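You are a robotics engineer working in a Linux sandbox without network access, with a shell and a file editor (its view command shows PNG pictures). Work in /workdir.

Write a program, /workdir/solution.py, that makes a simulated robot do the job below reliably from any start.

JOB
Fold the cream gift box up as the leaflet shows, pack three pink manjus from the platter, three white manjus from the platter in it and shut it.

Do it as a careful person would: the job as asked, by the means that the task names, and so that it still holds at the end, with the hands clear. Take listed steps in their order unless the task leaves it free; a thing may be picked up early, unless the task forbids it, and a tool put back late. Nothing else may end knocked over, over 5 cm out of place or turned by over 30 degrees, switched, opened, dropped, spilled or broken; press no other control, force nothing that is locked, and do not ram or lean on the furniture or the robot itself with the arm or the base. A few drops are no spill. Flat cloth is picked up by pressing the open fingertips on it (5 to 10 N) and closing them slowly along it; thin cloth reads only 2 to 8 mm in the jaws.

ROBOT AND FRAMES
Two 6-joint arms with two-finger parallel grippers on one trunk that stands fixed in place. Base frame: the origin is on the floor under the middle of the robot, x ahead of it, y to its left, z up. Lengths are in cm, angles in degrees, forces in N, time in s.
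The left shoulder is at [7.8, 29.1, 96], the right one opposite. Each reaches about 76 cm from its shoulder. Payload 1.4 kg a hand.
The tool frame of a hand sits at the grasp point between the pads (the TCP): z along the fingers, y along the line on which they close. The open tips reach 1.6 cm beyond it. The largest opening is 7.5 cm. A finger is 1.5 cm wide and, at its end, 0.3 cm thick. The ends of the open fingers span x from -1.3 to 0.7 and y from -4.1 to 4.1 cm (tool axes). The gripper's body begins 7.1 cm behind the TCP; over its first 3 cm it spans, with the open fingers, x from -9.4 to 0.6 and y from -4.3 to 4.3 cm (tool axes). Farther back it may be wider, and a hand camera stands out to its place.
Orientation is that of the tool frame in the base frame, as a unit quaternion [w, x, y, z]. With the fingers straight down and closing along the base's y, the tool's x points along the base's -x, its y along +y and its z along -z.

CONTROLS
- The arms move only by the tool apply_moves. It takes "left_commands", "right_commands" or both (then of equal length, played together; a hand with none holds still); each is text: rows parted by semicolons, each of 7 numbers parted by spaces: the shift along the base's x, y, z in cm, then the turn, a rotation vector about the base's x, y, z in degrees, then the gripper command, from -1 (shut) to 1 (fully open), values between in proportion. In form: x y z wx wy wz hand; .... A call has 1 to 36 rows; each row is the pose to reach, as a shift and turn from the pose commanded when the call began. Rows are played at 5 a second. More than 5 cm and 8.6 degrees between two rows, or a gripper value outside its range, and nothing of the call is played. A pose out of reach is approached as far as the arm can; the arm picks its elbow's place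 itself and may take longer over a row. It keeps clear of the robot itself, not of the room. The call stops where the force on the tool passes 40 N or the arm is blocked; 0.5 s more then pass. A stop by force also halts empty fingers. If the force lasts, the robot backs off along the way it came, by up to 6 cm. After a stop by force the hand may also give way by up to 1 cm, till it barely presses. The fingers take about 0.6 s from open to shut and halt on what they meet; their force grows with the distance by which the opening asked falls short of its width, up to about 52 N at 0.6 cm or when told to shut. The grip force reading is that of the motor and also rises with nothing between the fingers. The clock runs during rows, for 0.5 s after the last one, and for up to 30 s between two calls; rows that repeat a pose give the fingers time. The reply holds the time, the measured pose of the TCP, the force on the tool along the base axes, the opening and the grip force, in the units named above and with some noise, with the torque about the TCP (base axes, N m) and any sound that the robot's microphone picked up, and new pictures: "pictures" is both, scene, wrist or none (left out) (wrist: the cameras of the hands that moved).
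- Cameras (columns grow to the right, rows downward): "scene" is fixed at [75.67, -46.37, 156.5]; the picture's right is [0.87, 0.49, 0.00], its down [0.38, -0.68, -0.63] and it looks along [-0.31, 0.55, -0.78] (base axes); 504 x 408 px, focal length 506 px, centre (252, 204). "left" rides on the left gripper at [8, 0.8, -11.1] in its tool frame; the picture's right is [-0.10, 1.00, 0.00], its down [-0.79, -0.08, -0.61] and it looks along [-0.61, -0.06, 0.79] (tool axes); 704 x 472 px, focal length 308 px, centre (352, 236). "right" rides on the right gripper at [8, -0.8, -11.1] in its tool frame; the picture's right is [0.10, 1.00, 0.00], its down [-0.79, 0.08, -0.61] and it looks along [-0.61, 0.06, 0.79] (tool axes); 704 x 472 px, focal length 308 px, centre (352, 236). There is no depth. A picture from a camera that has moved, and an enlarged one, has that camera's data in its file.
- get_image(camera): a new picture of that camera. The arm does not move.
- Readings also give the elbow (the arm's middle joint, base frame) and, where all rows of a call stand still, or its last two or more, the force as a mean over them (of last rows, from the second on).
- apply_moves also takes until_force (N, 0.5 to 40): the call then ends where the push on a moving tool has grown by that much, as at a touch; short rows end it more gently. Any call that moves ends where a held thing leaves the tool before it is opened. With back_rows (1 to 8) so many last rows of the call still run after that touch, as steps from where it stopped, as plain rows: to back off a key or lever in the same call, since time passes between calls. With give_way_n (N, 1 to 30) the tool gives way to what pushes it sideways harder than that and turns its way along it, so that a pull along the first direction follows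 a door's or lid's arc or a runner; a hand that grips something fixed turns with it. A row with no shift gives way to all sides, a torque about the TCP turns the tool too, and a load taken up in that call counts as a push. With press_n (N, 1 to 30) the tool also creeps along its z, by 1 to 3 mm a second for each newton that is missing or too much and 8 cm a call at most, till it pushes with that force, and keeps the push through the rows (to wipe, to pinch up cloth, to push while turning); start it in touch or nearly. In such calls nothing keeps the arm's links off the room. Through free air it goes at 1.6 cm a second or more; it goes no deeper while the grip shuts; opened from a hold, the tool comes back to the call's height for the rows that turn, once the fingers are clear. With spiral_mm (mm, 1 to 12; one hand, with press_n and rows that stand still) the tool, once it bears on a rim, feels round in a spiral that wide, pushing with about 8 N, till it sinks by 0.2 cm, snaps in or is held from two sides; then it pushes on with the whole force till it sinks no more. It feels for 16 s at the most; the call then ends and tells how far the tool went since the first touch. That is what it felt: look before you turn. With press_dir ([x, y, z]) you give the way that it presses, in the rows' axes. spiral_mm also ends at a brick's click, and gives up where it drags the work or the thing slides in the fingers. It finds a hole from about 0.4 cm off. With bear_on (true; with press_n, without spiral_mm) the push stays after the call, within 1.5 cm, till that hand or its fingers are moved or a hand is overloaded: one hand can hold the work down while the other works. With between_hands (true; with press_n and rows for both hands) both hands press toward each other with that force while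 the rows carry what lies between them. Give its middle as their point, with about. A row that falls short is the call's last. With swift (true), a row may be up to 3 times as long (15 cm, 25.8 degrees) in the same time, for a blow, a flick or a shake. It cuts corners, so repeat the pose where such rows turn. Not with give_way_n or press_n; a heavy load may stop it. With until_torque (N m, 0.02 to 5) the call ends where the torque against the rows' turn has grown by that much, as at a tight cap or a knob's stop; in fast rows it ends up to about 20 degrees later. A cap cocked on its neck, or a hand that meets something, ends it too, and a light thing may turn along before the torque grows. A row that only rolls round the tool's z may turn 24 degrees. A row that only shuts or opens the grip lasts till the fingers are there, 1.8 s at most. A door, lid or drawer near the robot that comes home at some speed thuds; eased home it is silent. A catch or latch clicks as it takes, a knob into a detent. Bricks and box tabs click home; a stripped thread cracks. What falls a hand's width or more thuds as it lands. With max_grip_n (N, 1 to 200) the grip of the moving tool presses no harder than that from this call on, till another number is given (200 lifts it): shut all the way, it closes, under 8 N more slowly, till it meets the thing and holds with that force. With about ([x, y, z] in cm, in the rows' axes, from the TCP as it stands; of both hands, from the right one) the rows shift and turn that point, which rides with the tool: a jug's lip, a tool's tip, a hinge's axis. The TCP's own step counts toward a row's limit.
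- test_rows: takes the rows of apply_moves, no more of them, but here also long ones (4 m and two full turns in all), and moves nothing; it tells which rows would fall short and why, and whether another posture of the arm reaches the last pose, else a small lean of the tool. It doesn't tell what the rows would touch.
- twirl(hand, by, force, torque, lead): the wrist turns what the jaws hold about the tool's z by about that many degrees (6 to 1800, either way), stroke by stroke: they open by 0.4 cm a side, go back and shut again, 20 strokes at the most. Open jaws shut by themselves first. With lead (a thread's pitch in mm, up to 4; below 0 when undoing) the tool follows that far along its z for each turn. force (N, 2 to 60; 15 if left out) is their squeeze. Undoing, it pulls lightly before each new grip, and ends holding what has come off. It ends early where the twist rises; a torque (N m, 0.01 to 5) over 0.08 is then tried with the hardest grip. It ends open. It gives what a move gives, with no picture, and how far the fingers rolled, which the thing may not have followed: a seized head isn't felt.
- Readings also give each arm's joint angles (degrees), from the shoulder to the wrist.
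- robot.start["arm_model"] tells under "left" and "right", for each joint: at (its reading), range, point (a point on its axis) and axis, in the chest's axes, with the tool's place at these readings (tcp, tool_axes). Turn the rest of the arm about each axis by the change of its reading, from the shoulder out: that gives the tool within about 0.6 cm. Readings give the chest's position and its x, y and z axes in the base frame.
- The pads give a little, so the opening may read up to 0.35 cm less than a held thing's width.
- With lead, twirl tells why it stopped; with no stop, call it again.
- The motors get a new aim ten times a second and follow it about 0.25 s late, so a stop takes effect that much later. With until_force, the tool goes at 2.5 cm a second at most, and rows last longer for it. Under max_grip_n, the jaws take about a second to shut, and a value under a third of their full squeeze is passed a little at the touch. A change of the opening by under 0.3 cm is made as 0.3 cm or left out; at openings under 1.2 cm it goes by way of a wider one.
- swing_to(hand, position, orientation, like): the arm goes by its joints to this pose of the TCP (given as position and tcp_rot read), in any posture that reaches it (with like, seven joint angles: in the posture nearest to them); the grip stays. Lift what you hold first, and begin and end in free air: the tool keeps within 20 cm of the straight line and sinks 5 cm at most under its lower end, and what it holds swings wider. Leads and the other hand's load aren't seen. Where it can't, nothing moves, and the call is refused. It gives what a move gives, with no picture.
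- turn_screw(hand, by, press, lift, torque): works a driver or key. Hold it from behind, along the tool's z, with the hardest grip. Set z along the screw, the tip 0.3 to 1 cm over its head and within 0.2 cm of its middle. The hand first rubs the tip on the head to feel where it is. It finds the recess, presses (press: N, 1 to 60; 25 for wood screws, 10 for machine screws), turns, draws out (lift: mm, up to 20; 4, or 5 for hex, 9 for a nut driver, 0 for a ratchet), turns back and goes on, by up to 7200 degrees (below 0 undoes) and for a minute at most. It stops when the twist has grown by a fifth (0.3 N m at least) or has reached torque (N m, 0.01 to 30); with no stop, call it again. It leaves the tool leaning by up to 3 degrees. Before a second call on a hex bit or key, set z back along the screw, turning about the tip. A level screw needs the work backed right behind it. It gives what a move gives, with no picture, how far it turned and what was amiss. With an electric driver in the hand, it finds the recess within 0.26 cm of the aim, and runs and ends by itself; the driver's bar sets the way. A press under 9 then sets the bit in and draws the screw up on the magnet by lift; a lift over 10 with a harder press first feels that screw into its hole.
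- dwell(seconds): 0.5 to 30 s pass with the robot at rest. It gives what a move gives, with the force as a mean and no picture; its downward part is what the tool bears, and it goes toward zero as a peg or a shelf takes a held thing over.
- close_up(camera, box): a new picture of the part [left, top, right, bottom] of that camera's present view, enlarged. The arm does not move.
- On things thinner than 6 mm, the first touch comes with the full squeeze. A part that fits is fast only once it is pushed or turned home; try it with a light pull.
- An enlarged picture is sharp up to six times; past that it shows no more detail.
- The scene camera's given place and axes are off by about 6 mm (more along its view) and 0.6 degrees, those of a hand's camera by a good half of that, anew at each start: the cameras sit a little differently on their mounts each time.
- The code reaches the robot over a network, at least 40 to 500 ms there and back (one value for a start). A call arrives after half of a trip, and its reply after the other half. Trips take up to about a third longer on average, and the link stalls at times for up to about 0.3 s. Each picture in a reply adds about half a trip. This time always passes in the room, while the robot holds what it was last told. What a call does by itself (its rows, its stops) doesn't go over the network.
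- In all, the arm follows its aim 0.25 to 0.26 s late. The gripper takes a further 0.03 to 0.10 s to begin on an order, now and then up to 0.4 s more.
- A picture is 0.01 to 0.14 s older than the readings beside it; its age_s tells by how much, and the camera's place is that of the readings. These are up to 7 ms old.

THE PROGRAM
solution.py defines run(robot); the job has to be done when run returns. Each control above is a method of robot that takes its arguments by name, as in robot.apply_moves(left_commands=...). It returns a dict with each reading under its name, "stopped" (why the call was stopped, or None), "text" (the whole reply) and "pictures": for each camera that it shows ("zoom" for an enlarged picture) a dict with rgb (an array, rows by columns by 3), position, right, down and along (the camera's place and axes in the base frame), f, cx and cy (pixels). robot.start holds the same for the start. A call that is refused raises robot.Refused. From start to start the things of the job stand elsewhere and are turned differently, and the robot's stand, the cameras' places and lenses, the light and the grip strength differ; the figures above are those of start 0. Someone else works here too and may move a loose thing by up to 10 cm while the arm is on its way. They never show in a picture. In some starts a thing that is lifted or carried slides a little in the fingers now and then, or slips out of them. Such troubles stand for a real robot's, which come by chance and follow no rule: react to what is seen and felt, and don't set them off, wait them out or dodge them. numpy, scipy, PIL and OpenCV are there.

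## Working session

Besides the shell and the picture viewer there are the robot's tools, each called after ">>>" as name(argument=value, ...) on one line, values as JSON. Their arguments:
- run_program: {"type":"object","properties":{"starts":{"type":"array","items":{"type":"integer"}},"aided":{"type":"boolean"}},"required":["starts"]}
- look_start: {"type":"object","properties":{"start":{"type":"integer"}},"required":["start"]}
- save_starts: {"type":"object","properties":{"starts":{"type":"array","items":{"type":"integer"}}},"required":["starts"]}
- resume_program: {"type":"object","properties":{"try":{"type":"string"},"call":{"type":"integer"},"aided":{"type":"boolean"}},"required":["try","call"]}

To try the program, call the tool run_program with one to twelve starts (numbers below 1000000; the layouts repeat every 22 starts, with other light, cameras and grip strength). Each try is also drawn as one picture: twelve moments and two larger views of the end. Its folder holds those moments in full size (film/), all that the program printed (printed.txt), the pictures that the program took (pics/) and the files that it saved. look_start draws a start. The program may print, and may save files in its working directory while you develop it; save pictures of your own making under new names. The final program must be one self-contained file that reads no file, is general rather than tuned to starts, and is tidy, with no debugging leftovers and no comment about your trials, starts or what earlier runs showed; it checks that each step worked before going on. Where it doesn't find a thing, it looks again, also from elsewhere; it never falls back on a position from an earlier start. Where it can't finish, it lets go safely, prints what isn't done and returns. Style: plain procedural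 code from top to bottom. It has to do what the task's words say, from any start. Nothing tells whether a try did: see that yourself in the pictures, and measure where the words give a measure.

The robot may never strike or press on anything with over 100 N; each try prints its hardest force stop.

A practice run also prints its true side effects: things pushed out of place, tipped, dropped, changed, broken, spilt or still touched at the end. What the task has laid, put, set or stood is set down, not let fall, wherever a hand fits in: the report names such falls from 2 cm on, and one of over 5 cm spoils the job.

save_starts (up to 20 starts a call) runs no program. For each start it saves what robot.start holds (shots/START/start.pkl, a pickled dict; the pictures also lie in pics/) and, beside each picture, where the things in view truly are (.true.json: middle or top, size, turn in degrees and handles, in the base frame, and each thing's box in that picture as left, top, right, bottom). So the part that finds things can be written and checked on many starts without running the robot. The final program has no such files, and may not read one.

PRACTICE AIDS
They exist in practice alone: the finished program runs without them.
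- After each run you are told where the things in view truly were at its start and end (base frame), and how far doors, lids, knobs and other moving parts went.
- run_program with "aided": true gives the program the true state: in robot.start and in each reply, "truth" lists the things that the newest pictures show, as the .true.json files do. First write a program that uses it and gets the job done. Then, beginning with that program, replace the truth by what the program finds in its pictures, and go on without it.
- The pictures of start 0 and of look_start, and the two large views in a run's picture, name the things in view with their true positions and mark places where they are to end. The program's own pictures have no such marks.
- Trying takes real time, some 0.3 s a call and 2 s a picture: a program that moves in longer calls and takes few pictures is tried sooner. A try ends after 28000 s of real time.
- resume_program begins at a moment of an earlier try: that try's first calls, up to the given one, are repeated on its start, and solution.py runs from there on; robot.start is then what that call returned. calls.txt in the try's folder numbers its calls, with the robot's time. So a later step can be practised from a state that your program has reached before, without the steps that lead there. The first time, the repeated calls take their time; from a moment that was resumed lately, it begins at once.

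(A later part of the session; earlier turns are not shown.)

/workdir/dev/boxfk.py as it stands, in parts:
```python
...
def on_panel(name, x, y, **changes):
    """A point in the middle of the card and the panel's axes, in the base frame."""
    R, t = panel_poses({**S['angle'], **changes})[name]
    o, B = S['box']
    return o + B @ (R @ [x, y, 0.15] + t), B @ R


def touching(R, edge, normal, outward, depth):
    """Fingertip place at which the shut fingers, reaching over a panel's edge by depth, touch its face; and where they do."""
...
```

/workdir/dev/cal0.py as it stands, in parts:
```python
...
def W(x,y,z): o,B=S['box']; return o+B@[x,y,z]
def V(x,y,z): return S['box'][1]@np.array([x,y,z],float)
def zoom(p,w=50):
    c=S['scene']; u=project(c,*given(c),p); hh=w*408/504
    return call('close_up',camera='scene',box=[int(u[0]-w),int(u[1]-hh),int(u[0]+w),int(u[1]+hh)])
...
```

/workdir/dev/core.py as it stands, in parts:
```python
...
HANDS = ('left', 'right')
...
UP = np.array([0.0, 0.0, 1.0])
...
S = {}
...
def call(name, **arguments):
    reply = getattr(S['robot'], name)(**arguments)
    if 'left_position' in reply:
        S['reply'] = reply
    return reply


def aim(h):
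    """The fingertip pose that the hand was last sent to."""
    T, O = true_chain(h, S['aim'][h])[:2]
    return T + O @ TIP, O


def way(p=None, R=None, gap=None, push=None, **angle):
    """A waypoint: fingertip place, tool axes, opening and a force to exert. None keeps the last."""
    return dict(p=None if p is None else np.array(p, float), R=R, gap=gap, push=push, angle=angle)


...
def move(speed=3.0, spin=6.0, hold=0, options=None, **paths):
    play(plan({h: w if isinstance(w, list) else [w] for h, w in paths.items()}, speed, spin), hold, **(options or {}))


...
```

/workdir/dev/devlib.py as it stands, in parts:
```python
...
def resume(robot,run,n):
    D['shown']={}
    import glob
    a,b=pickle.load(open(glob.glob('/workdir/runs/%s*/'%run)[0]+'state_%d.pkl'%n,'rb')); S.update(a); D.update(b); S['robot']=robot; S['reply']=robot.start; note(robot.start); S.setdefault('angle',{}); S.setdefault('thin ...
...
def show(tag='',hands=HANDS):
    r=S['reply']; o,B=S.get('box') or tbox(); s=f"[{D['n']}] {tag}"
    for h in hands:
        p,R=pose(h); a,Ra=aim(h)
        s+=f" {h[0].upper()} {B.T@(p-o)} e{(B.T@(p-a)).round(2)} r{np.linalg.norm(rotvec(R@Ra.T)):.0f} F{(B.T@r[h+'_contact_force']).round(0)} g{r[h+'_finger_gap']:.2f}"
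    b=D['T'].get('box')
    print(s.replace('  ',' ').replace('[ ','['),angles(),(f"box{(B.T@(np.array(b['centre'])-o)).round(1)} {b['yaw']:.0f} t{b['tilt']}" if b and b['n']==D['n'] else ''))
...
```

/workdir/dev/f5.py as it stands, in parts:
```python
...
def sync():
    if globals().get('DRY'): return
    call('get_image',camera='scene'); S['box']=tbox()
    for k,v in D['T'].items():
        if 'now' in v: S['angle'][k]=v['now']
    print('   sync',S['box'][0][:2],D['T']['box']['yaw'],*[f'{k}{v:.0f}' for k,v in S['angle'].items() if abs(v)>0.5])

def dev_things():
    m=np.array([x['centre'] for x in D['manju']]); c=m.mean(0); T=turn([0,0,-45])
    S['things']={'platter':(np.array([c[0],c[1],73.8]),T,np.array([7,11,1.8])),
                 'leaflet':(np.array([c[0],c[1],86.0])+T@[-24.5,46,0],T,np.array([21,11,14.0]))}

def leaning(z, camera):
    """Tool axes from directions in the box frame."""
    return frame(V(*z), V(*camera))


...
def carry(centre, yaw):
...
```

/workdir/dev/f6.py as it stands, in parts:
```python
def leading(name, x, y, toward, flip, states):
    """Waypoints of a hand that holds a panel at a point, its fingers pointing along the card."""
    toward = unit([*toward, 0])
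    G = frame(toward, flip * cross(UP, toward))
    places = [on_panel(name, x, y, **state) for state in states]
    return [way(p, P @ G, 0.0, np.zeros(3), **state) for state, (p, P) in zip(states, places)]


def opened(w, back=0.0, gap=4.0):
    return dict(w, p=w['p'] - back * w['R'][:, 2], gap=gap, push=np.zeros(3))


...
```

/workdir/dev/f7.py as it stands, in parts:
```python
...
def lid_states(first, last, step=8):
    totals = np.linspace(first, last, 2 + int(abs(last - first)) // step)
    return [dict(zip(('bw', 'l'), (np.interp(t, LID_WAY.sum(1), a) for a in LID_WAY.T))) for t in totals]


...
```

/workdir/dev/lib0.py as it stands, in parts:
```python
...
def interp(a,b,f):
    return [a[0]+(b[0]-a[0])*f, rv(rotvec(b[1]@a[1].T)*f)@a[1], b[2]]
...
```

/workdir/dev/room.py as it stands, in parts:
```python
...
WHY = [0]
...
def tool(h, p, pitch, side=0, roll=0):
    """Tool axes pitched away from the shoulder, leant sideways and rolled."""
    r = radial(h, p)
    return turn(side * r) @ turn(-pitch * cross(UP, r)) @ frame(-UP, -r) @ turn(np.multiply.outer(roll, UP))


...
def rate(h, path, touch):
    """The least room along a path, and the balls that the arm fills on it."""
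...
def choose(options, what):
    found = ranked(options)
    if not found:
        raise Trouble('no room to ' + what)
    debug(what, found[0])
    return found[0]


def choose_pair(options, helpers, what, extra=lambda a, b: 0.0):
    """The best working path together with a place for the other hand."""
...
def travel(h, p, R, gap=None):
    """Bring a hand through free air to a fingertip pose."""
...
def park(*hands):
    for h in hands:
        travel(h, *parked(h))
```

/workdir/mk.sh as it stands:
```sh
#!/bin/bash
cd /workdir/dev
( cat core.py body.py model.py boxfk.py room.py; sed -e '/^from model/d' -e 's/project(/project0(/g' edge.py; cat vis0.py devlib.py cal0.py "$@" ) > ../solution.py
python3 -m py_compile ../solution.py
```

```bash
cd /workdir/dev; cat f6.py f7.py; for f in e13 e14 e15 e16 e17 e18 e19 dry; do echo "--- $f"; cat $f.py; done
```

```text
def leading(name, x, y, toward, flip, states):
    """Waypoints of a hand that holds a panel at a point, its fingers pointing along the card."""
    toward = unit([*toward, 0])
    G = frame(toward, flip * cross(UP, toward))
    places = [on_panel(name, x, y, **state) for state in states]
    return [way(p, P @ G, 0.0, np.zeros(3), **state) for state, (p, P) in zip(states, places)]


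def opened(w, back=0.0, gap=4.0):
    return dict(w, p=w['p'] - back * w['R'][:, 2], gap=gap, push=np.zeros(3))


def crease_back():
    states = [dict(base=a, bw=a) for a in (0, 10, 20, 30, 42)]
    options = []
    for h, sx, y, lean, flip in product(HANDS, (-1, 1), (-3, 0, 3), (-0.2, 0, 0.2, 0.4, 0.6), (-1, 1)):
        name = 'ls' if sx < 0 else 'rs'
        path = leading(name, sx * 12.2, y, (-sx, lean), flip, states)
        for w in path[1:]:
            w['push'] = -3 * UP
        options.append((abs(y) / 6 + abs(lean - 0.3), h, [opened(path[0], 5), opened(path[0])] + path, (name,)))
    a = choose(options, 'crease the back')
    h, path = a['hand'], a['path']
    travel(h, path[0]['p'], path[0]['R'], 4.0)
    move(speed=1.0, hold=3, options=dict(max_grip_n=200), **{h: path[1:3]})
    move(speed=1.0, spin=3, **{h: path[3:]}); show('tilted', [h])
    call('dwell', seconds=6)
    move(speed=1.0, spin=3, hold=1, **{h: path[-2:1:-1]}); show('down', [h])
    move(speed=1.0, **{h: [path[1], way(), way(), path[0]]})
    S['angle']['bw'] = 24
    park(h)


def fold_wing(name, last=145):
    sx, back, options = (1 if name == 'rlw' else -1), V(0, 1, 0), []
    now = np.array([S['angle'].get(k, 0) for k in ('bw', 'l')])
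    for h, lid, slant, flip in product(HANDS, (5, 15, 25, 35), (-0.3, -0.15, 0, 0.15, 0.3), (-1, 1)):
        upright = dict(bw=76, l=lid)
        states = [upright] + [dict(bw=90, l=lid - 10), upright] * (name == 'llw') + [{**upright, name: a} for a in np.linspace(0, last, 7)[1:]]
        held = leading(name, sx * 12.4, 23.4, (sx * slant, -1), flip, states)
        R, path = held[0]['R'], []
        for f in np.linspace(0, 1, 5):
            state = dict(zip(('bw', 'l'), now + f * ([76, lid] - now)))
            edge = on_panel(name, sx * 12.4, 25.35, **state)[0]
            path.append(finger(R, back, edge + 2.0 * R[:, 2] + 0.2 * back, 6.0, -1.0 * back * (f > 0), **state))
        before = dict(path[0], p=path[0]['p'] + 1.5 * back)
        options.append((abs(slant) * 2 + abs(lid - 15) / 30, h, [opened(before, 4, 6.0), before] + path + held, (name, 'l', 'lf')))
    a, b = perform(options, [(x, y, 0) for x in (-6, 0, 6) for y in (-4.5, -2, 1)], 'fold the ' + name, 16.0)
    h, path = a['hand'], a['path']
    work(a, b, path[1:7]); show('upright', [h])
    work(a, b, path[7:8], 0.7, 3); show('grip', [h]); zoom(W(0, 8, 14), 110)
    work(a, b, path[8:-7] + [way()], 0.7, 5); show('bw', [h])
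    work(a, b, path[-7:], 1.0); show('over', [h]); zoom(W(0, 8, 14), 110)
    call('dwell', seconds=7)
    work(a, b, [path[-2], path[-3], opened(path[-3], 0, 2.5), way(), way(), opened(path[-3], 4, 2.5)]); show('off', [h])
    S['angle'].update({name: 85, 'bw': 54, 'l': 12})
    finish(a, b)


def fold_flap():
    back, options = V(0, 1, 0), []
    now = np.array([S['angle'].get(k, 0) for k in ('bw', 'l')])
    for h, x, flip, lid, low, last in product(HANDS, (-4, 0, 4), (-1, 1), (15, 30), (15, 30), (105, 120, 135)):
        states = [dict(bw=76 + f * (low - 76), l=lid * (1 - f), lf=f * last) for f in np.linspace(0, 1, 8)]
        held = leading('lf', x, 29.0, (0, -1), flip, states)
        R, path = held[0]['R'], []
        for f in np.linspace(0, 1, 4):
            state = dict(zip(('bw', 'l'), now + f * ([76, lid] - now)))
            edge = on_panel('lf', x, 31.35, **state)[0]
            path.append(finger(R, back, edge + 2.3 * R[:, 2] + 0.2 * back, 6.0, np.zeros(3), **state))
        before = dict(path[0], p=path[0]['p'] + 1.5 * back)
        options.append((abs(x) / 10 + (135 - last) / 15, h, [opened(before, 4, 6.0), before] + path + held, ('l', 'lf')))
    a, b = perform(options, [(x, y, 0) for x in (-6, 0, 6) for y in (-4.5, -2, 1)], 'fold the flap', 16.0)
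    h, path = a['hand'], a['path']
    work(a, b, path[1:6]); show('upright', [h])
    work(a, b, path[6:7], 0.7, 3); show('grip', [h])
    work(a, b, path[7:], 1.2); show('over', [h]); zoom(W(0, 14, 10), 110)
    call('dwell', seconds=7)
    work(a, b, [path[-2], path[-3], opened(path[-3], 0, 2.5), way(), way(), opened(path[-3], 4, 2.5)]); show('off', [h])
    S['angle'].update(lf=75, bw=45, l=5)
    finish(a, b)

def scoop(name, x, y, outward, states, forces, squeeze, camera, tilt, deep=1.2, gap=3.5):
    """Waypoints that push a raised panel over: with a pad behind its edge, past the upright with the tip on its face."""
    out, path = V(*outward, 0), []
    along = cross(UP, out)
    for state, force in zip(states, forces):
        edge, P = on_panel(name, x, y, **state)
        r, t = P @ [*outward, 0], P[:, 2]
        slope = np.degrees(np.arctan2(r @ UP, r @ out))
        lean = np.interp(slope, [35, 90], [0.2, 0.07])
        point = edge - 0.15 * t - np.interp(slope, [30, 70], [max(0.65, deep - 0.55), deep]) * (unit(UP + lean * out) if slope < 90 else r)
        point[2] = max(point[2], TABLE)
        push = force * t - np.interp(slope, [25, 70], [squeeze, 0]) * r
        R = frame(-UP - lean * out + tilt * along, camera * along)
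        path.append(finger(R, out, point, np.interp(slope, [25, 75], [6.5, gap]), push, **state))
    first = path[0]
    low = -1.5 * UP * (first['p'][2] < TABLE + 0.8)
    before = dict(first, p=first['p'] + 1.2 * out, push=low)
    return [dict(before, p=before['p'] + (deep + 2) * UP, push=np.zeros(3)), before, dict(first, push=first['push'] * [1, 1, 0] + low)] + path


def brush(name, x, y, outward, states, camera, tilt, lift, squeeze):
    """Waypoints that raise a flat panel by the grip of one pad on its edge."""
    edge, P = on_panel(name, x, y)
    out = P @ [*outward, 0]
    along = cross(UP, out)
    R = frame(-UP - 0.07 * out + tilt * along, camera * along)
    path = [finger(R, out, edge + d * out + (z - 0.15) * UP, 6.5, -down * UP - inward * out)
            for d, z, down, inward in ((1.2, 2.5, 0, 0), (1.1, 0.5, 0, 0), (0.9, 0, 2.5, 0), (0, 0, 2.5, squeeze))]
    for i, state in enumerate(states):
        edge, P = on_panel(name, x, y, **state)
        push = P @ [-squeeze * outward[0], -squeeze * outward[1], lift * min(1, (i + 1) / 3)]
        path.append(finger(R, out, edge - 0.15 * P[:, 2], 6.5, push, **state))
    return path + [way(path[-1]['p'] + 1.5 * out, R, 6.5, np.zeros(3), **state)]


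# edge points, outward direction, places to hold, what else may be touched, angle to reach, force that the crease takes
FOLDS = {'llw': ([(-13.95, y) for y in (19, 21, 23)], (-1, 0), list(product((2, 4.5, 7), (15.5, 17.5, 19.5))), (), 160, 4.8),
         'rlw': ([(13.95, y) for y in (19, 21, 23)], (1, 0), list(product((-2, -4.5, -7), (15.5, 17.5, 19.5))), (), 160, 4.8),
         'lf': ([(x, 31.35) for x in (-6, -3, 0, 3, 6)], (0, 1), list(product((-6, -3, 0, 3, 6), (17.5, 19))), (), 165, 4.5)}


def fold(name):
    points, outward, spots, touch, last, force = FOLDS[name]
    now = S['angle'].get(name, 0)
    first = max(now, 10)
    angles = np.linspace(first, last, int(last - first) // 9)
    forces = force * np.interp(angles, [first, first + 13, 100, last], [0.2, 0.8, 0.9, 1.6])
    options = []
    for h, point, camera, tilt in product(HANDS, points, (-1, 1), (0, -0.1, 0.1, -0.2, 0.2)):
        path = scoop(name, *point, outward, [{name: a} for a in angles], forces, 1.4 * force, camera, tilt, 1.5, 3.8)
        if now < 6:
            path = brush(name, *point, outward, [{name: a} for a in range(5, 36, 5)], camera, tilt, force, 2.1 * force) + path[1:]
        options.append((abs(tilt) * 10, h, path, ('table', name) + touch))
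    a, b = perform(options, [(x, y, 0) for x, y in spots], 'fold the ' + name, 16.0, in_line)
    h, path = a['hand'], a['path']
    if now < 6:
        work(a, b, path[1:4], 0.6)
        work(a, b, path[4:11], 1.5, 12); show('up', [h])
        work(a, b, path[11:12]); show('off', [h])
        path = path[11:]
    work(a, b, path[1:7]); show('35', [h])
    work(a, b, path[7:12]); show('half', [h])
    work(a, b, path[12:], hold=1); show('over', [h])
    call('dwell', seconds=8)
    back = [dict(w, push=np.zeros(3)) for w in path[-2:len(path) * 4 // 9:-1]]
    work(a, b, back + [way(back[-1]['p'] + 3.5 * UP)])
    S['angle'][name] = 0.6 * last
    finish(a, b)


LID_WAY = np.array([(0, 0), (5, 3), (20, 12), (38, 22), (58, 32), (74, 44), (86, 54), (90, 66), (90, 76), (90, 84), (90, 90)])


def lid_states(first, last, step=8):
    totals = np.linspace(first, last, 2 + int(abs(last - first)) // step)
    return [dict(zip(('bw', 'l'), (np.interp(t, LID_WAY.sum(1), a) for a in LID_WAY.T))) for t in totals]


def raise_lid():
    now = S['angle'].get('bw', 0) + S['angle'].get('l', 0)
    options = []
    for h, x, camera, tilt in product(HANDS, (-4, 0, 4), (-1, 1), (0, -0.15, 0.15, -0.3, 0.3)):
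        states = lid_states(max(now, 6), 105)
        path = scoop('l', x, 27.1, (0, 1), states, [1.5] * len(states), 3.0, camera, tilt, 2.0, 6.5)
        if now < 6:
            path = brush('l', x, 27.2, (0, 1), lid_states(3, 30, 9), camera, tilt, 1.5, 5.0) + path[1:]
        options.append((abs(tilt) * 4 + abs(x) / 10, h, path, ('table', 'l', 'lf')))
    a, b = perform(options, [(x, y, 0) for x in (-6, -3, 0, 3, 6) for y in (-5, -3)], 'raise the lid', 14.0, in_line)
    h, path = a['hand'], a['path']
    if now < 6:
        work(a, b, path[1:4], 0.6); show('in', [h])
        work(a, b, path[4:9], 1.5, 2); show('up', [h])
        work(a, b, path[9:10]); show('off', [h])
        path = path[9:]
    work(a, b, path[1:3]); show('in2', [h])
    work(a, b, path[3:8]); show('35', [h])
    work(a, b, path[8:14]); show('half', [h])
    work(a, b, path[14:], hold=1); show('over', [h])
    call('dwell', seconds=8)
    back = [dict(w, push=np.zeros(3)) for w in path[-2:len(path) * 4 // 9:-1]]
    work(a, b, back + [way(back[-1]['p'] + 4.5 * UP)]); show('back', [h])
    S['angle'].update(bw=45, l=20)
    finish(a, b)
--- e13
def run(robot):
    resume(robot,'030',59); dev_things(); sync()
    if globals().get('DRY'): S['angle'].update(ls=70,rs=70)
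    for s in ('ls','rs'): bend_side(s,144); sync()
    carry((40.5,13),-45); sync()
    for e,l in (('lfe',155),('rfe',155),('lbe',157),('rbe',157)):
        fold_ear(e,l); sync()
    for s in ('ls','rs'):
        if globals().get('DRY'): S['angle'][s]=70
        bend_side(s,93); sync()
    lift_front(); sync()
    if S['angle']['fw']>6:
        bend_front(); sync()
        if S['angle']['fw']>20: roll_front(); sync()
--- e14
def run(robot):
    resume(robot,'039',171); dev_things(); sync()
    roll_front(); sync()
--- e15
def run(robot):
    resume(robot,'041',203); h='right'
    move(hold=5, options=dict(max_grip_n=200), **{h: way(gap=0.0, push=np.zeros(3))}); show('full', [h]); sync()
    move(hold=3, **{h: way(push=4*UP)}); show('pull', [h]); sync()
    move(hold=3, **{h: way(push=-6*UP)}); show('down', [h]); sync()
    move(speed=0.7, **{h: [way(push=np.zeros(3)), way(gap=3.0), way(), way(), way(aim(h)[0] + 6 * UP)]}); show('off', [h])
    release('left'); park('right','left'); sync(); zoom(W(3, -6, 3), 70)
--- e16
def run(robot):
    resume(robot,'042',206); h='right'
    move(**{h: way(push=np.zeros(3))}); release('left'); park('left')
    move(hold=3, options=dict(max_grip_n=18), **{h: way(gap=0.0)}); show('light', [h]); sync()
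    for f in (10,17,24):
        move(hold=2, **{h: way(push=-f*UP)}); show('down %d'%f, [h]); sync()
    move(speed=0.7, **{h: [way(push=np.zeros(3)), way(gap=3.0), way(), way(), way(aim(h)[0] + 6 * UP)]}); show('off', [h])
    park('right'); sync(); zoom(W(3, -6, 3), 70)
--- e17
def run(robot):
    resume(robot,'043',221); dev_things(); sync()
    carry((33,10),-45); sync()
    crease_back(); sync(); zoom(W(0, 8, 8), 110)
    fold_wing('llw'); sync(); zoom(W(0, 8, 8), 110)
--- e18
def run(robot):
    resume(robot,'049',275); dev_things(); sync()
    for n in ('lf',): fold(n); sync()
    if min(S['angle'][n] for n in ('lf','rlw','llw'))>85: raise_lid(); sync()
    zoom(W(0, 8, 6), 110)
--- e19
def run(robot):
    resume(robot,'047',228); dev_things(); sync()
    name='rlw'; mk=lambda follow,sq,lift=3.0,angles=(4,8,12,16,20): brush(name,13.95,19,(1,0),[{name:a} for a in angles],CAM,0,follow,0,lift,sq)
    global CAM
    CAM=[c for c in (-1,1) if c*cross(UP,V(1,0,0))@V(0,-1,0)>0][0]
    a,b=perform([(0,'left',mk(0.5,11),('table',name))],[(x,y,0) for x,y in FOLDS[name][2]],'test',16.0,in_line)
    for follow,sq in ((0,6),(0.5,6),(1,6),(0,8),(0.5,8),(1,8),(0,11),(0.5,11),(1,11)):
        path=mk(follow,sq); move(left=path[0]); work(a,b,path[1:4],0.6); out=[]
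        for w in path[4:-2]:
            work(a,b,[w],1.5); e=S['box'][1].T@(pose('left')[0]-aim('left')[0]); F=S['box'][1].T@S['reply']['left_contact_force']
            out.append(f"{D['T'].get(name,{}).get('now',0):.0f}({e[0]:.1f},{e[2]:.1f};{F[0]:.0f},{F[2]:.0f})")
            if abs(e[0])>1.8: break
        work(a,b,[dict(w,p=w['p']+V(1.5,0,0.5),push=np.zeros(3))]); print(follow,sq,*out,'rest',D['T'].get(name,{}).get('now'),D['T']['box']['centre'])
--- dry
"""dry run: python3 dry.py [start]  (solution.py with a perfect kinematic robot)"""
import sys,os,pickle,json,numpy as np,types
os.makedirs('/tmp/dry',exist_ok=True); os.chdir('/tmp/dry')
G={}; exec(compile(open('/workdir/solution.py').read(),'solution.py','exec'),G); S=G['S']
k=int(sys.argv[1]) if len(sys.argv)>1 else 0
st=pickle.load(open(f'/workdir/shots/{k}/start.pkl','rb'))
st['truth']=sum([json.load(open(f'/workdir/shots/{k}/pics/000_{c}.true.json'))['things'] for c in ('scene',)],[])
class Fake:
    start=st; Refused=RuntimeError
    def reply(s):
        r={a:b for a,b in st.items() if a not in('truth',)}; r['text']=''
        for h in G['HANDS']:
            q=S['aim'][h]; r[h+'_joint angles']=list(np.insert(q,2,0)); r[h+'_finger_gap']=S['grip'][h]
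        return r
    def __getattr__(s,n): return lambda **k: s.reply()
if '-v' not in sys.argv: G['show']=lambda *a,**k:None
G['DRY']=True; G['zoom']=G['wzoom']=lambda *a,**k:None
G['run'](Fake()); print('dry ok',G['D']['n'])
```

```bash
cd /workdir/dev; cat edge.py vis0.py; ls ../shots/0 ../shots/0/*; nproc; free -g
```

```text
import numpy as np,cv2
from scipy.spatial.transform import Rotation as Rot
from scipy.ndimage import map_coordinates
from model import *
def outline(step=0.5):
    polys=[np.array(v[3],float) for v in PANELS.values()]; P=[];N=[]
    def inside(p): return any(cv2.pointPolygonTest(q.astype(np.float32),(float(p[0]),float(p[1])),False)>=0 for q in polys)
    for k,q in enumerate(polys+[np.array(s) for s in SLOTS]):
        slot=k>=len(polys)
        area=np.sum(q[:,0]*np.roll(q[:,1],-1)-q[:,1]*np.roll(q[:,0],-1))
        for a,b in zip(q,np.roll(q,-1,0)):
            L=np.linalg.norm(b-a); t=(b-a)/L; n=np.array([t[1],-t[0]])*np.sign(area)*(-1 if slot else 1)
            m=int(L/step)
            for f in (np.arange(m)+0.5)/max(m,1):
                p=a+(b-a)*f
                if slot or not inside(p+0.1*n): P.append([*p,0]);N.append([*n,0])
    return np.array(P),np.array(N)
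OP,ON=outline()
def camR(c): return np.c_[c['right'],c['down'],c['along']]
def project(c,Rc,tc,P):
    d=(P-tc)@Rc; z=np.maximum(d[:,2],1); return np.c_[c['cx']+c['f']*d[:,0]/z,c['cy']+c['f']*d[:,1]/z],d[:,2]
def fit(c,Rc,tc,P=OP,N=ON,ranges=(30,20,12,8,5,3,3),prior=None):
    """Rc,tc: camera pose in the box frame"""
    B=cv2.GaussianBlur(c['rgb'][...,2].astype(np.float32),(0,0),0.8); H,W=B.shape
    dark=cv2.dilate(cv2.morphologyEx((c['rgb'].max(2)<95).astype(np.uint8),cv2.MORPH_OPEN,np.ones((9,9))),np.ones((7,7)))
    for r in ranges:
        u,z=project(c,Rc,tc,P); t=project(c,Rc,tc,P+0.1*np.cross([0,0,1],N))[0]-u
        n=np.c_[t[:,1],-t[:,0]]; n/=np.linalg.norm(n,axis=1)[:,None]+1e-9; n*=np.sign(((project(c,Rc,tc,P+0.1*N)[0]-u)*n).sum(1))[:,None]
        ok=(z>5)&(u[:,0]>2)&(u[:,0]<W-2)&(u[:,1]>2)&(u[:,1]<H-2)
        s=np.arange(-r-2,r+2.01,0.5); X=u[:,None]+s[None,:,None]*n[:,None]-0.5
        I=map_coordinates(B,[X[...,1],X[...,0]],order=1,mode='nearest'); D=map_coordinates(dark,[X[...,1],X[...,0]],order=0,mode='nearest')
        G=(I[:,:-4]-I[:,4:])*(D[:,2:-2]==0); s2=s[2:-2]
        k=np.argmax(np.minimum(G,25)*np.exp(-0.5*(s2/r)**2)+0.1*G,1).clip(1,len(s2)-2); i=np.arange(len(k))
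        for _ in range(3): k=(k+(G[i,k+1]>G[i,k]).astype(int)-(G[i,k-1]>G[i,k])).clip(1,len(s2)-2)
        g=G[i,k]; den=G[i,k-1]+G[i,k+1]-2*g; off=s2[k]+0.5*np.clip(0.5*(G[i,k-1]-G[i,k+1])/np.where(den<0,den,-1),-1,1)
        ok&=g>6; tgt=u+off[:,None]*n
        for it in range(4):
            def res(x): return ((project(c,Rot.from_rotvec(x[:3]).as_matrix()@Rc,tc+x[3:],P[ok])[0]-tgt[ok])*n[ok]).sum(1)
            e=res(np.zeros(6)); Jm=np.stack([(res(np.eye(6)[j]*1e-4)-e)/1e-4 for j in range(6)],1)
            w=1/(1+(e/max(0.6,r/4))**2)
            x=-np.linalg.solve(Jm.T@(w[:,None]*Jm)+np.diag([1,1,1,.01,.01,.01])*r*r*30,Jm.T@(w*e))
            Rc=Rot.from_rotvec(x[:3]).as_matrix()@Rc; tc=tc+x[3:]
    return Rc,tc,e,ok

# ---------------------------------------------------------------- seeing (first version)
def project(pic, R, t, P):
    d = (P - t) @ R
    z = np.maximum(d[..., 2:], 1)
    return pic['f'] * d[..., :2] / z + [pic['cx'], pic['cy']]

def given(pic):
    return Rotation.from_matrix(np.c_[pic['right'], pic['down'], pic['along']]).as_matrix(), np.array(pic['position'], float)

def fingertip_pixel(red, guess):
    x0, y0 = int(guess[0]) - 25, int(guess[1]) - 25
    g = cv2.GaussianBlur(red.astype(np.float32), (0, 0), 0.7)[y0:y0 + 60, x0:x0 + 50]
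    lo, hi = np.percentile(g[45:], 15), np.median(g[:8])
    dark = np.clip((hi - g) / (hi - lo), 0, 1)
    _, labels = cv2.connectedComponents(cv2.morphologyEx((dark > 0.5).astype(np.uint8), cv2.MORPH_OPEN, np.ones((3, 3))))
    ys, xs = np.nonzero(labels == np.bincount(labels[-1][labels[-1] > 0]).argmax())
    top = ys.min()
    column = xs[ys <= top + 2].mean()
    profile = map_coordinates(dark, [np.arange(top - 3, top + 3), np.full(6, column)], order=1)
    return np.array([x0 + column + 0.5, y0 + top + 3 - np.clip(profile / profile[-1], 0, 1).sum()])

FINGERTIPS = np.array([[0.58, -3.96, 1.58], [0.58, 3.96, 1.58]])

def calibrate(h, views):
    """views: (joint angles, picture, camera axes, camera place)"""
    pic = views[0][1]
    R, t = S['mount'][h]
    red = np.max([v[1]['rgb'][..., 0] for v in views], 0)
    seen = np.array([fingertip_pixel(red, u) for u in project(pic, R, t, FINGERTIPS)])
    def residuals(x):
        c = CAL_MEAN + x * CAL_SPREAD
        out = [x, (project(pic, turn(c[21:24]) @ R, t + c[24:27], FINGERTIPS) - seen).ravel() / 0.5]
        for q, _, Rc, tc in views:
            Rm, tm = camera_pose(h, q, c)
            lever = 22 * Rc[:, 2]
            out += [rotvec(Rm @ Rc.T) / 0.15, (tm + Rm @ Rc.T @ lever - tc - lever) / 0.05]
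        return np.concatenate(out)
    fit = least_squares(residuals, (S['cal'][h] - CAL_MEAN) / CAL_SPREAD, loss='soft_l1', f_scale=2.5, max_nfev=15)
    S['cal'][h] = CAL_MEAN + fit.x * CAL_SPREAD
    return fit.fun, seen - project(pic, R, t, FINGERTIPS)
../shots/0/start.pkl

../shots/0:
pics
start.pkl

../shots/0/pics:
000_left.json
000_left.png
000_left.true.json
000_right.json
000_right.png
000_right.true.json
000_scene.json
000_scene.png
000_scene.true.json
2
               total        used        free      shared  buff/cache   available
Mem:               3           0           3           0           0           3
Swap:              0           0           0
```

```bash
cd /workdir; ls runs | tail -55 | tr '\n' ' '; ls runs/050_start0 runs/050_start0/pics | head -40; ls runs/00[0-3]*/pics | head -30; tail -5 runs/050_start0/calls.txt | cut -c1-200
```

```text
003_start2 004_start2 005_start0 006_start0 007_start2 008_start2 009_start2 009_start9 010_start0 011_start0 012_start0 013_start0 014_start0 015_start0 016_start0 017_start0 018_start0 019_start0 020_start0 021_start0 022_start0 023_start0 024_start0 025_start0 026_start0 027_start0 028_start0 029_start0 030_start0 031_start0 032_start0 033_start0 034_start0 035_start0 036_start0 037_start0 038_start0 039_start0 040_start0 041_start0 042_start0 043_start0 044_start0 045_start0 046_start0 047_start0 048_start0 049_start0 050_start0 runs/050_start0:
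calls.txt
film
film.png
pics
printed.txt
solution.py
state_276.pkl
state_277.pkl
state_278.pkl
state_279.pkl
state_280.pkl
state_281.pkl
state_282.pkl
state_283.pkl
state_284.pkl
state_285.pkl
state_286.pkl
state_287.pkl
state_288.pkl
state_289.pkl
state_290.pkl
state_291.pkl
state_292.pkl
state_293.pkl
state_294.pkl
state_295.pkl
state_296.pkl
state_297.pkl
state_298.pkl
state_299.pkl
state_300.pkl
state_301.pkl
state_302.pkl
state_303.pkl
state_304.pkl
state_305.pkl

runs/050_start0/pics:
331_zoom.json
000_left.json
000_left.png
000_right.json
000_right.png
000_scene.json
000_scene.png
001_zoom.json
001_zoom.png
002_zoom.json
002_zoom.png
003_zoom.json
003_zoom.png
004_zoom.json
004_zoom.png
005_zoom.json
005_zoom.png
006_zoom.json
006_zoom.png
301 1007.8 s apply_moves
302 1012.8 s apply_moves
303 1018.1 s apply_moves
304 1018.4 s get_image
305 1018.8 s close_up
```

View /workdir/start0/pics/000_scene.png

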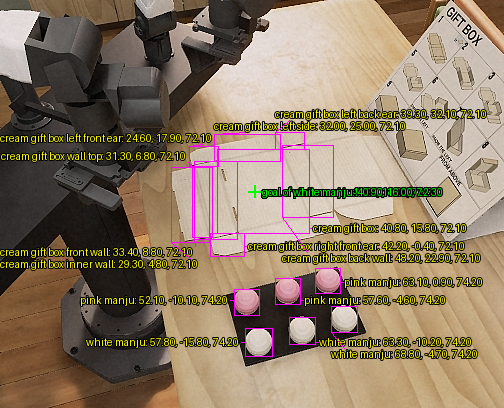

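```bash
cd /workdir; ls -d runs/00[0-2]*; ls runs/001*/pics runs/002*/pics | head -40; ls view; cat mont.py
```

```text
a.png
leaf.png
s0.png
scenes0.png
scenes1.png
import sys,glob
from PIL import Image,ImageDraw
# mont.py pattern cols [scale] [run]
d=sorted(glob.glob('runs/*'))[-1] if len(sys.argv)<5 else glob.glob('runs/%s_*'%sys.argv[4])[0]
fs=sorted(sum([glob.glob(d+'/'+p) for p in sys.argv[1].split(',')],[])); cols=int(sys.argv[2]); sc=float(sys.argv[3]) if len(sys.argv)>3 else 1
ims=[Image.open(f).convert('RGB') for f in fs]
w=int(max(i.width for i in ims)*sc); h=int(max(i.height for i in ims)*sc)
W=Image.new('RGB',(w*cols,h*((len(ims)+cols-1)//cols)))
for j,(f,im) in enumerate(zip(fs,ims)):
    im=im.resize((int(im.width*sc),int(im.height*sc)),Image.LANCZOS); dr=ImageDraw.Draw(im); dr.rectangle([0,0,90,12],fill='black'); dr.text((2,0),f.split('/')[-1][:-4],fill='yellow')
    W.paste(im,((j%cols)*w,(j//cols)*h))
W.save('view/a.png'); print(d,len(fs),W.size)ls: cannot access 'runs/00[0-2]*': No such file or directory
ls: cannot access 'runs/001*/pics': No such file or directory
ls: cannot access 'runs/002*/pics': No such file or directory
```

View /workdir/view/leaf.png

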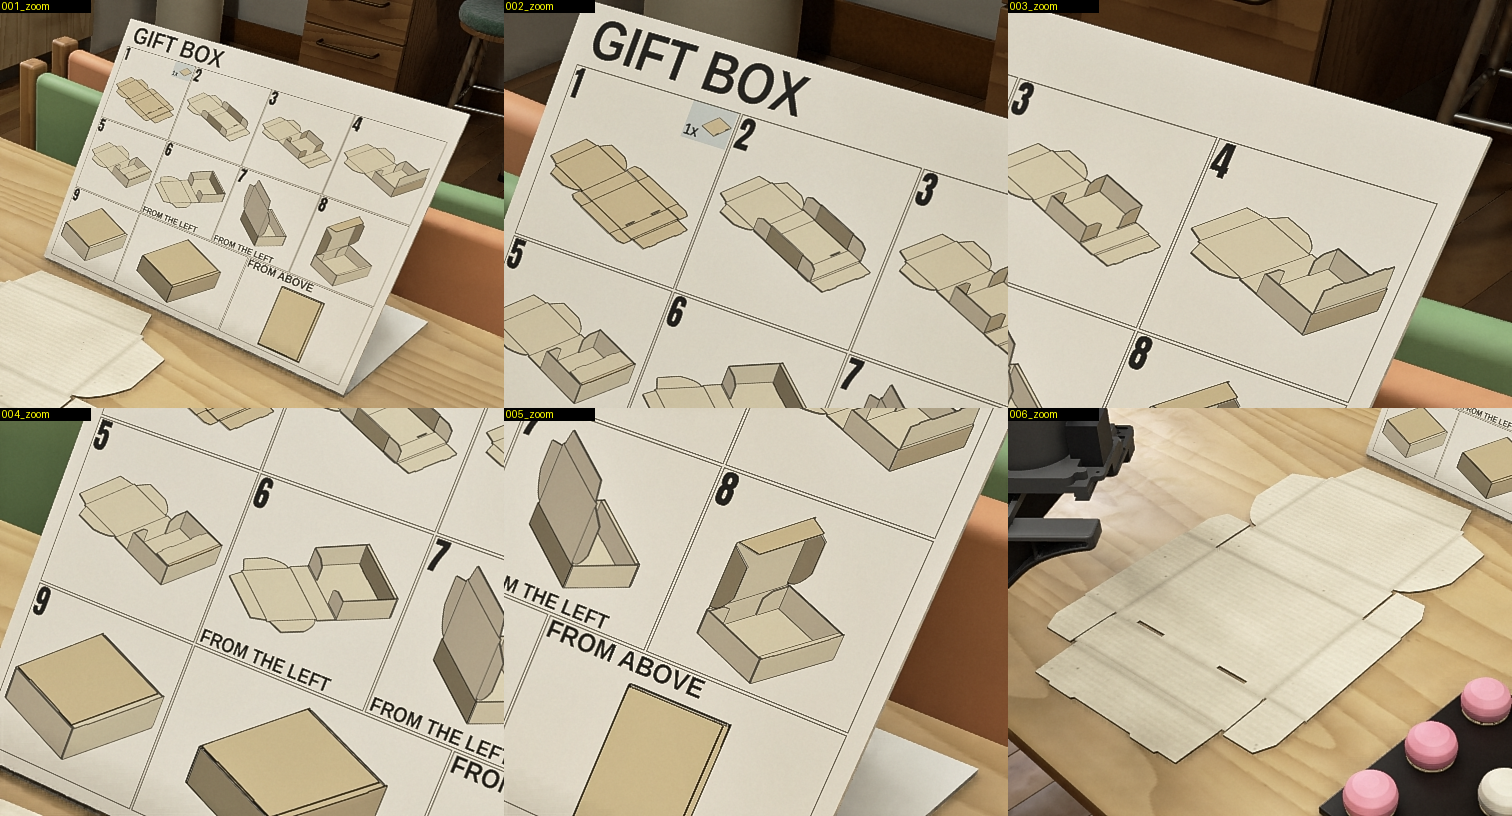

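View /workdir/runs/050_start0/film.png

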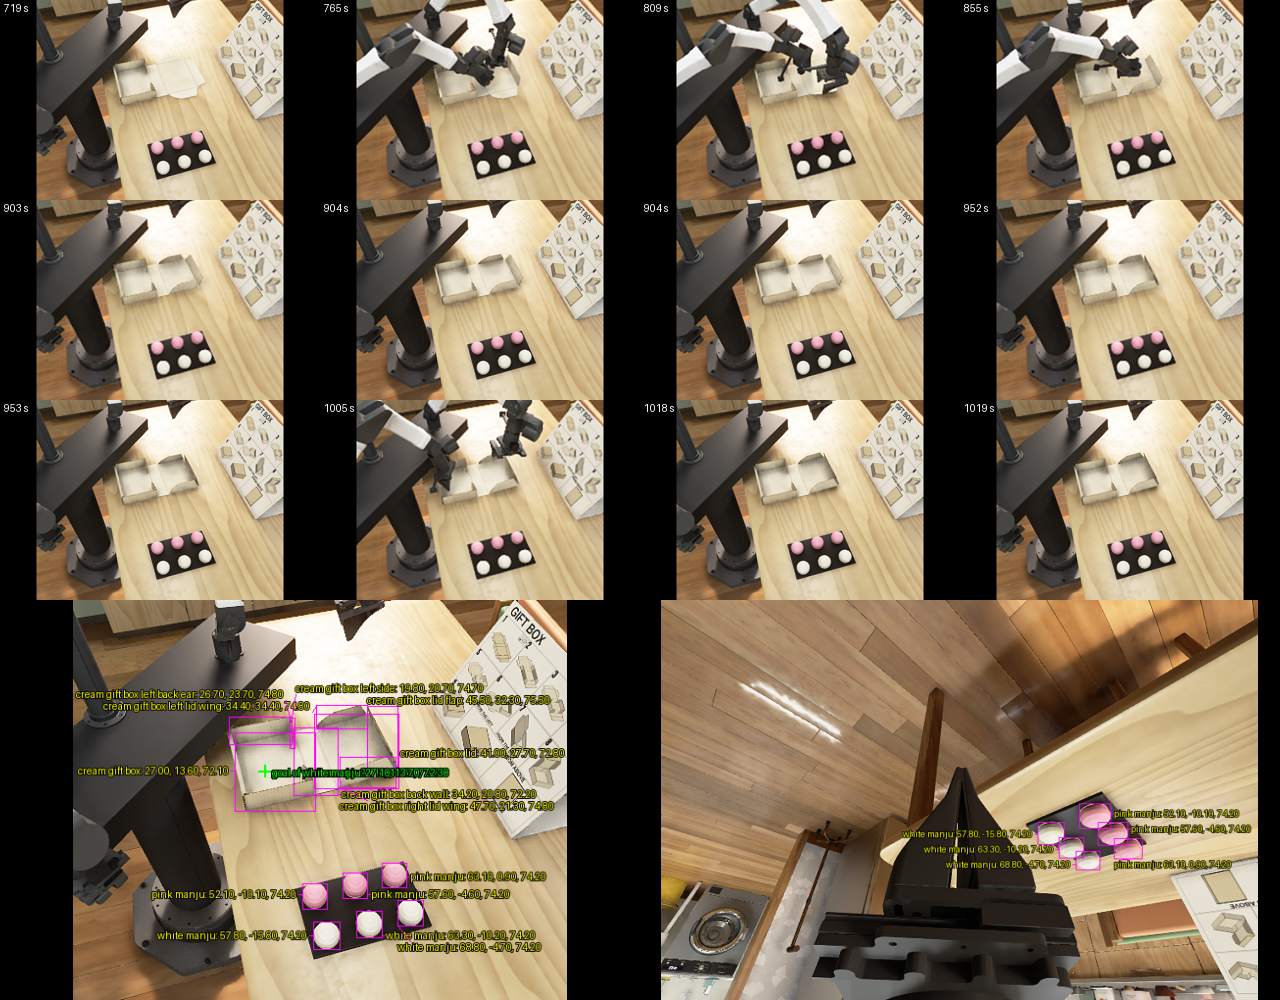

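```bash
cd /workdir; cat > dev/f8.py <<'EOF'

def crease_back(last=60):
    states = [dict(base=a, bw=a) for a in np.linspace(0, last, 6)]
    options = []
    for h, sx, y, lean, out, flip in product(HANDS, (-1, 1), (-3, 0, 3), (0, 0.2, 0.4, 0.6, 0.8), (0,), (-1, 1)):
        name = 'ls' if sx < 0 else 'rs'
        path = leading(name, sx * 12.6, y, (-sx, lean), flip, states)
        for w in path[1:]:
            w['push'] = -3 * UP
        options.append((abs(y) / 6 + abs(lean - 0.4), h, [opened(path[0], 5), opened(path[0])] + path, (name,)))
    a = choose(options, 'crease the back')
    h, path = a['hand'], a['path']
    travel(h, path[0]['p'], path[0]['R'], 4.0)
    move(speed=1.0, hold=3, options=dict(max_grip_n=200), **{h: path[1:3]})
    move(speed=1.0, spin=3, **{h: path[3:]}); show('tilted', [h])
    call('dwell', seconds=6)
    move(speed=1.0, spin=3, hold=1, **{h: path[-2:1:-1]}); show('down', [h])
    move(speed=1.0, **{h: [path[1], way(), way(), path[0]]})
    S['angle']['bw'] = 0.5 * last
    park(h)


def backstops(h):
    options = []
    for x, pitch, roll in product((0, 3, -3), (25, 35, 45), (-90, -45, 0, 45, 90)):
        edge, P = on_panel('fw', x, -12.75)
        R = tool(h, edge, pitch, 0, roll)
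        p = touching(R, edge, P[:, 2], -P[:, 1], 3.2)[0]
        options.append((abs(x) / 10 + abs(roll) / 200, h, [way(p, R, 0.0, np.zeros(3)), way(p - 3 * R[:, 2], R, 0.0)], ('fw', 'wt', 'table')))
    return options


def shut_lid():
    now = S['angle']['bw'] + S['angle'].get('l', 0)
    states, options = lid_states(now, 180, 10), []
    totals = np.array([s['bw'] + s['l'] for s in states])
    for x, pitch, lean, flip in product((-4, -2, 0), (0, 0.2, 0.4, 0.6), (0.3, 0.5), (-1, 1)):
        path = []
        for state, total in zip(states, totals):
            edge, P = on_panel('l', x, 27.25, **state)
            R = leaning((pitch, -lean * np.interp(total, [60, 150], [1, 0.3]), -1), (flip, 0, 0))
            p = touching(R, edge, P[:, 2], P[:, 1], np.interp(total, [20, 70], [0.5, 2.5]))[0]
            path.append(way(p, R, 0.0, 1.5 * P[:, 2], **state))
        before = dict(path[0], p=path[0]['p'] + V(0, 2.5, 0), push=np.zeros(3))
        options.append((abs(x) / 10 + pitch + 2 * (0.5 - lean), 'left', [dict(before, p=before['p'] + 3 * UP), before] + path, ('l', 'lf')))
    a, b = choose_pair(options, backstops, 'shut the lid')
    k, w = b['hand'], b['path']
    travel(k, w[1]['p'], w[1]['R'], 0.0)
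    move(speed=0.7, **{k: w[0]}); show('stop', [k])
    h, path = a['hand'], a['path']
    travel(h, path[0]['p'], path[0]['R'], 0.0)
    for i in range(1, len(path), 3):
        move(speed=1.0, **{h: path[i:i + 3]}); show('lid', [h]); zoom(W(0, 4, 8), 100)
    for f in (5, 10):
        move(hold=2, **{h: way(push=-f * UP)}); show('press', [h]); sync()
    call('dwell', seconds=8)
    move(speed=0.5, **{h: [way(push=np.zeros(3)), way(aim(h)[0] + 5 * UP)]}); show('off', [h]); sync()
    zoom(W(0, 4, 8), 100)
EOF
cat > dev/e20.py <<'EOF'
def run(robot):
    resume(robot,'050',288); dev_things(); sync()
    carry((41.5,9.5),-45); sync()
    crease_back(); sync()
    shut_lid()
EOF
./mk.sh f5.py f6.py f7.py f8.py e20.py; cd dev; time OMP_NUM_THREADS=1 python3 dry.py 0
```

```text
 > carry l c0.0 base2.9 p[10. 3. 7.] z[ 0. 0. -1.] x[0. 1. 0.] 
 > crease the back l c0.0 base2.2 p[-10. -2.  7.] z[ 0.  0.4 -0.9] x[ 0. -0.9 -0.4] Traceback (most recent call last):
  File "/workdir/dev/dry.py", line 18, in <module>
    G['run'](Fake()); print('dry ok',G['D']['n'])
    ~~~~~~~~^^^^^^^^
  File "solution.py", line 1217, in run
    shut_lid()
    ~~~~~~~~^^
  File "solution.py", line 1200, in shut_lid
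    a, b = choose_pair(options, backstops, 'shut the lid')
           ~~~~~~~~~~~^^^^^^^^^^^^^^^^^^^^^^^^^^^^^^^^^^^^
  File "solution.py", line 469, in choose_pair
    raise Trouble('no room to ' + what)
Trouble: no room to shut the lid

real	0m1.627s
user	0m1.278s
sys	0m0.164s
```

```bash
cd /workdir; cat > dev/why.py <<'EOF'
from collections import Counter
_ranked=ranked
def ranked(options, enough=1.5, keep=200):
    out=_ranked(options, enough, keep)
    if not out or globals().get('WHYALL'):
        c=Counter(); best={}
        for cost,h,path,touch in options[:600]:
            WHY[0]=(0,'reach'); r,_=rate(h,path,touch); k=h[0]+':'+WHY[0][1]; c[k]+=1; best[k]=max(best.get(k,-99),r)
        print('   why',len(out),'of',len(options),*[f'{k} n{n} {best[k]:.1f};' for k,n in c.most_common(6)])
    return out
EOF
./mk.sh f5.py f6.py f7.py f8.py why.py e20.py; cd dev; OMP_NUM_THREADS=1 python3 dry.py 0 2>&1 | grep -v '^ *File\|^    '
```

```text
 > carry l c0.0 base2.9 p[10. 3. 7.] z[ 0. 0. -1.] x[0. 1. 0.] 
 > crease the back l c0.0 base2.2 p[-10. -2.  7.] z[ 0.  0.4 -0.9] x[ 0. -0.9 -0.4] 
   why 0 of 48 l:reach n48 -99.0;
Traceback (most recent call last):
Trouble: no room to shut the lid
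```

```bash
cd /workdir; sed -i 's/carry((41.5,9.5),-45)/carry((34,8.5),-45)/' dev/e20.py; sed -i 's/product((-4, -2, 0), (0, 0.2, 0.4, 0.6), (0.3, 0.5), (-1, 1))/product((-4, -2, 0), (0, 0.2, 0.4, 0.6, 0.8), (0.15, 0.3, 0.5), (-1, 1))/' dev/f8.py; ./mk.sh f5.py f6.py f7.py f8.py why.py e20.py; cd dev; OMP_NUM_THREADS=1 python3 dry.py 0 2>&1 | grep -v '^ *File\|^    '
```

```text
 > carry l c0.0 base2.9 p[10. 3. 7.] z[ 0. 0. -1.] x[0. 1. 0.] 
 > crease the back l c0.2 base2.1 p[10. -3. 7.] z[-0.  0.5 -0.9] x[-0. -0.9 -0.5] 
 > shut the lid l c1.2 robot0.3 p[ 0. 28. 11.] z[ 0.6 -0.2 -0.8] x[-0.8 -0.2 -0.6] r c0.8 rfe0.6 p[ 3. -8. 2.] z[-0.  0.4 -0.9] x[-1. -0.1 -0. ] apart 0.4
dry ok 313
```

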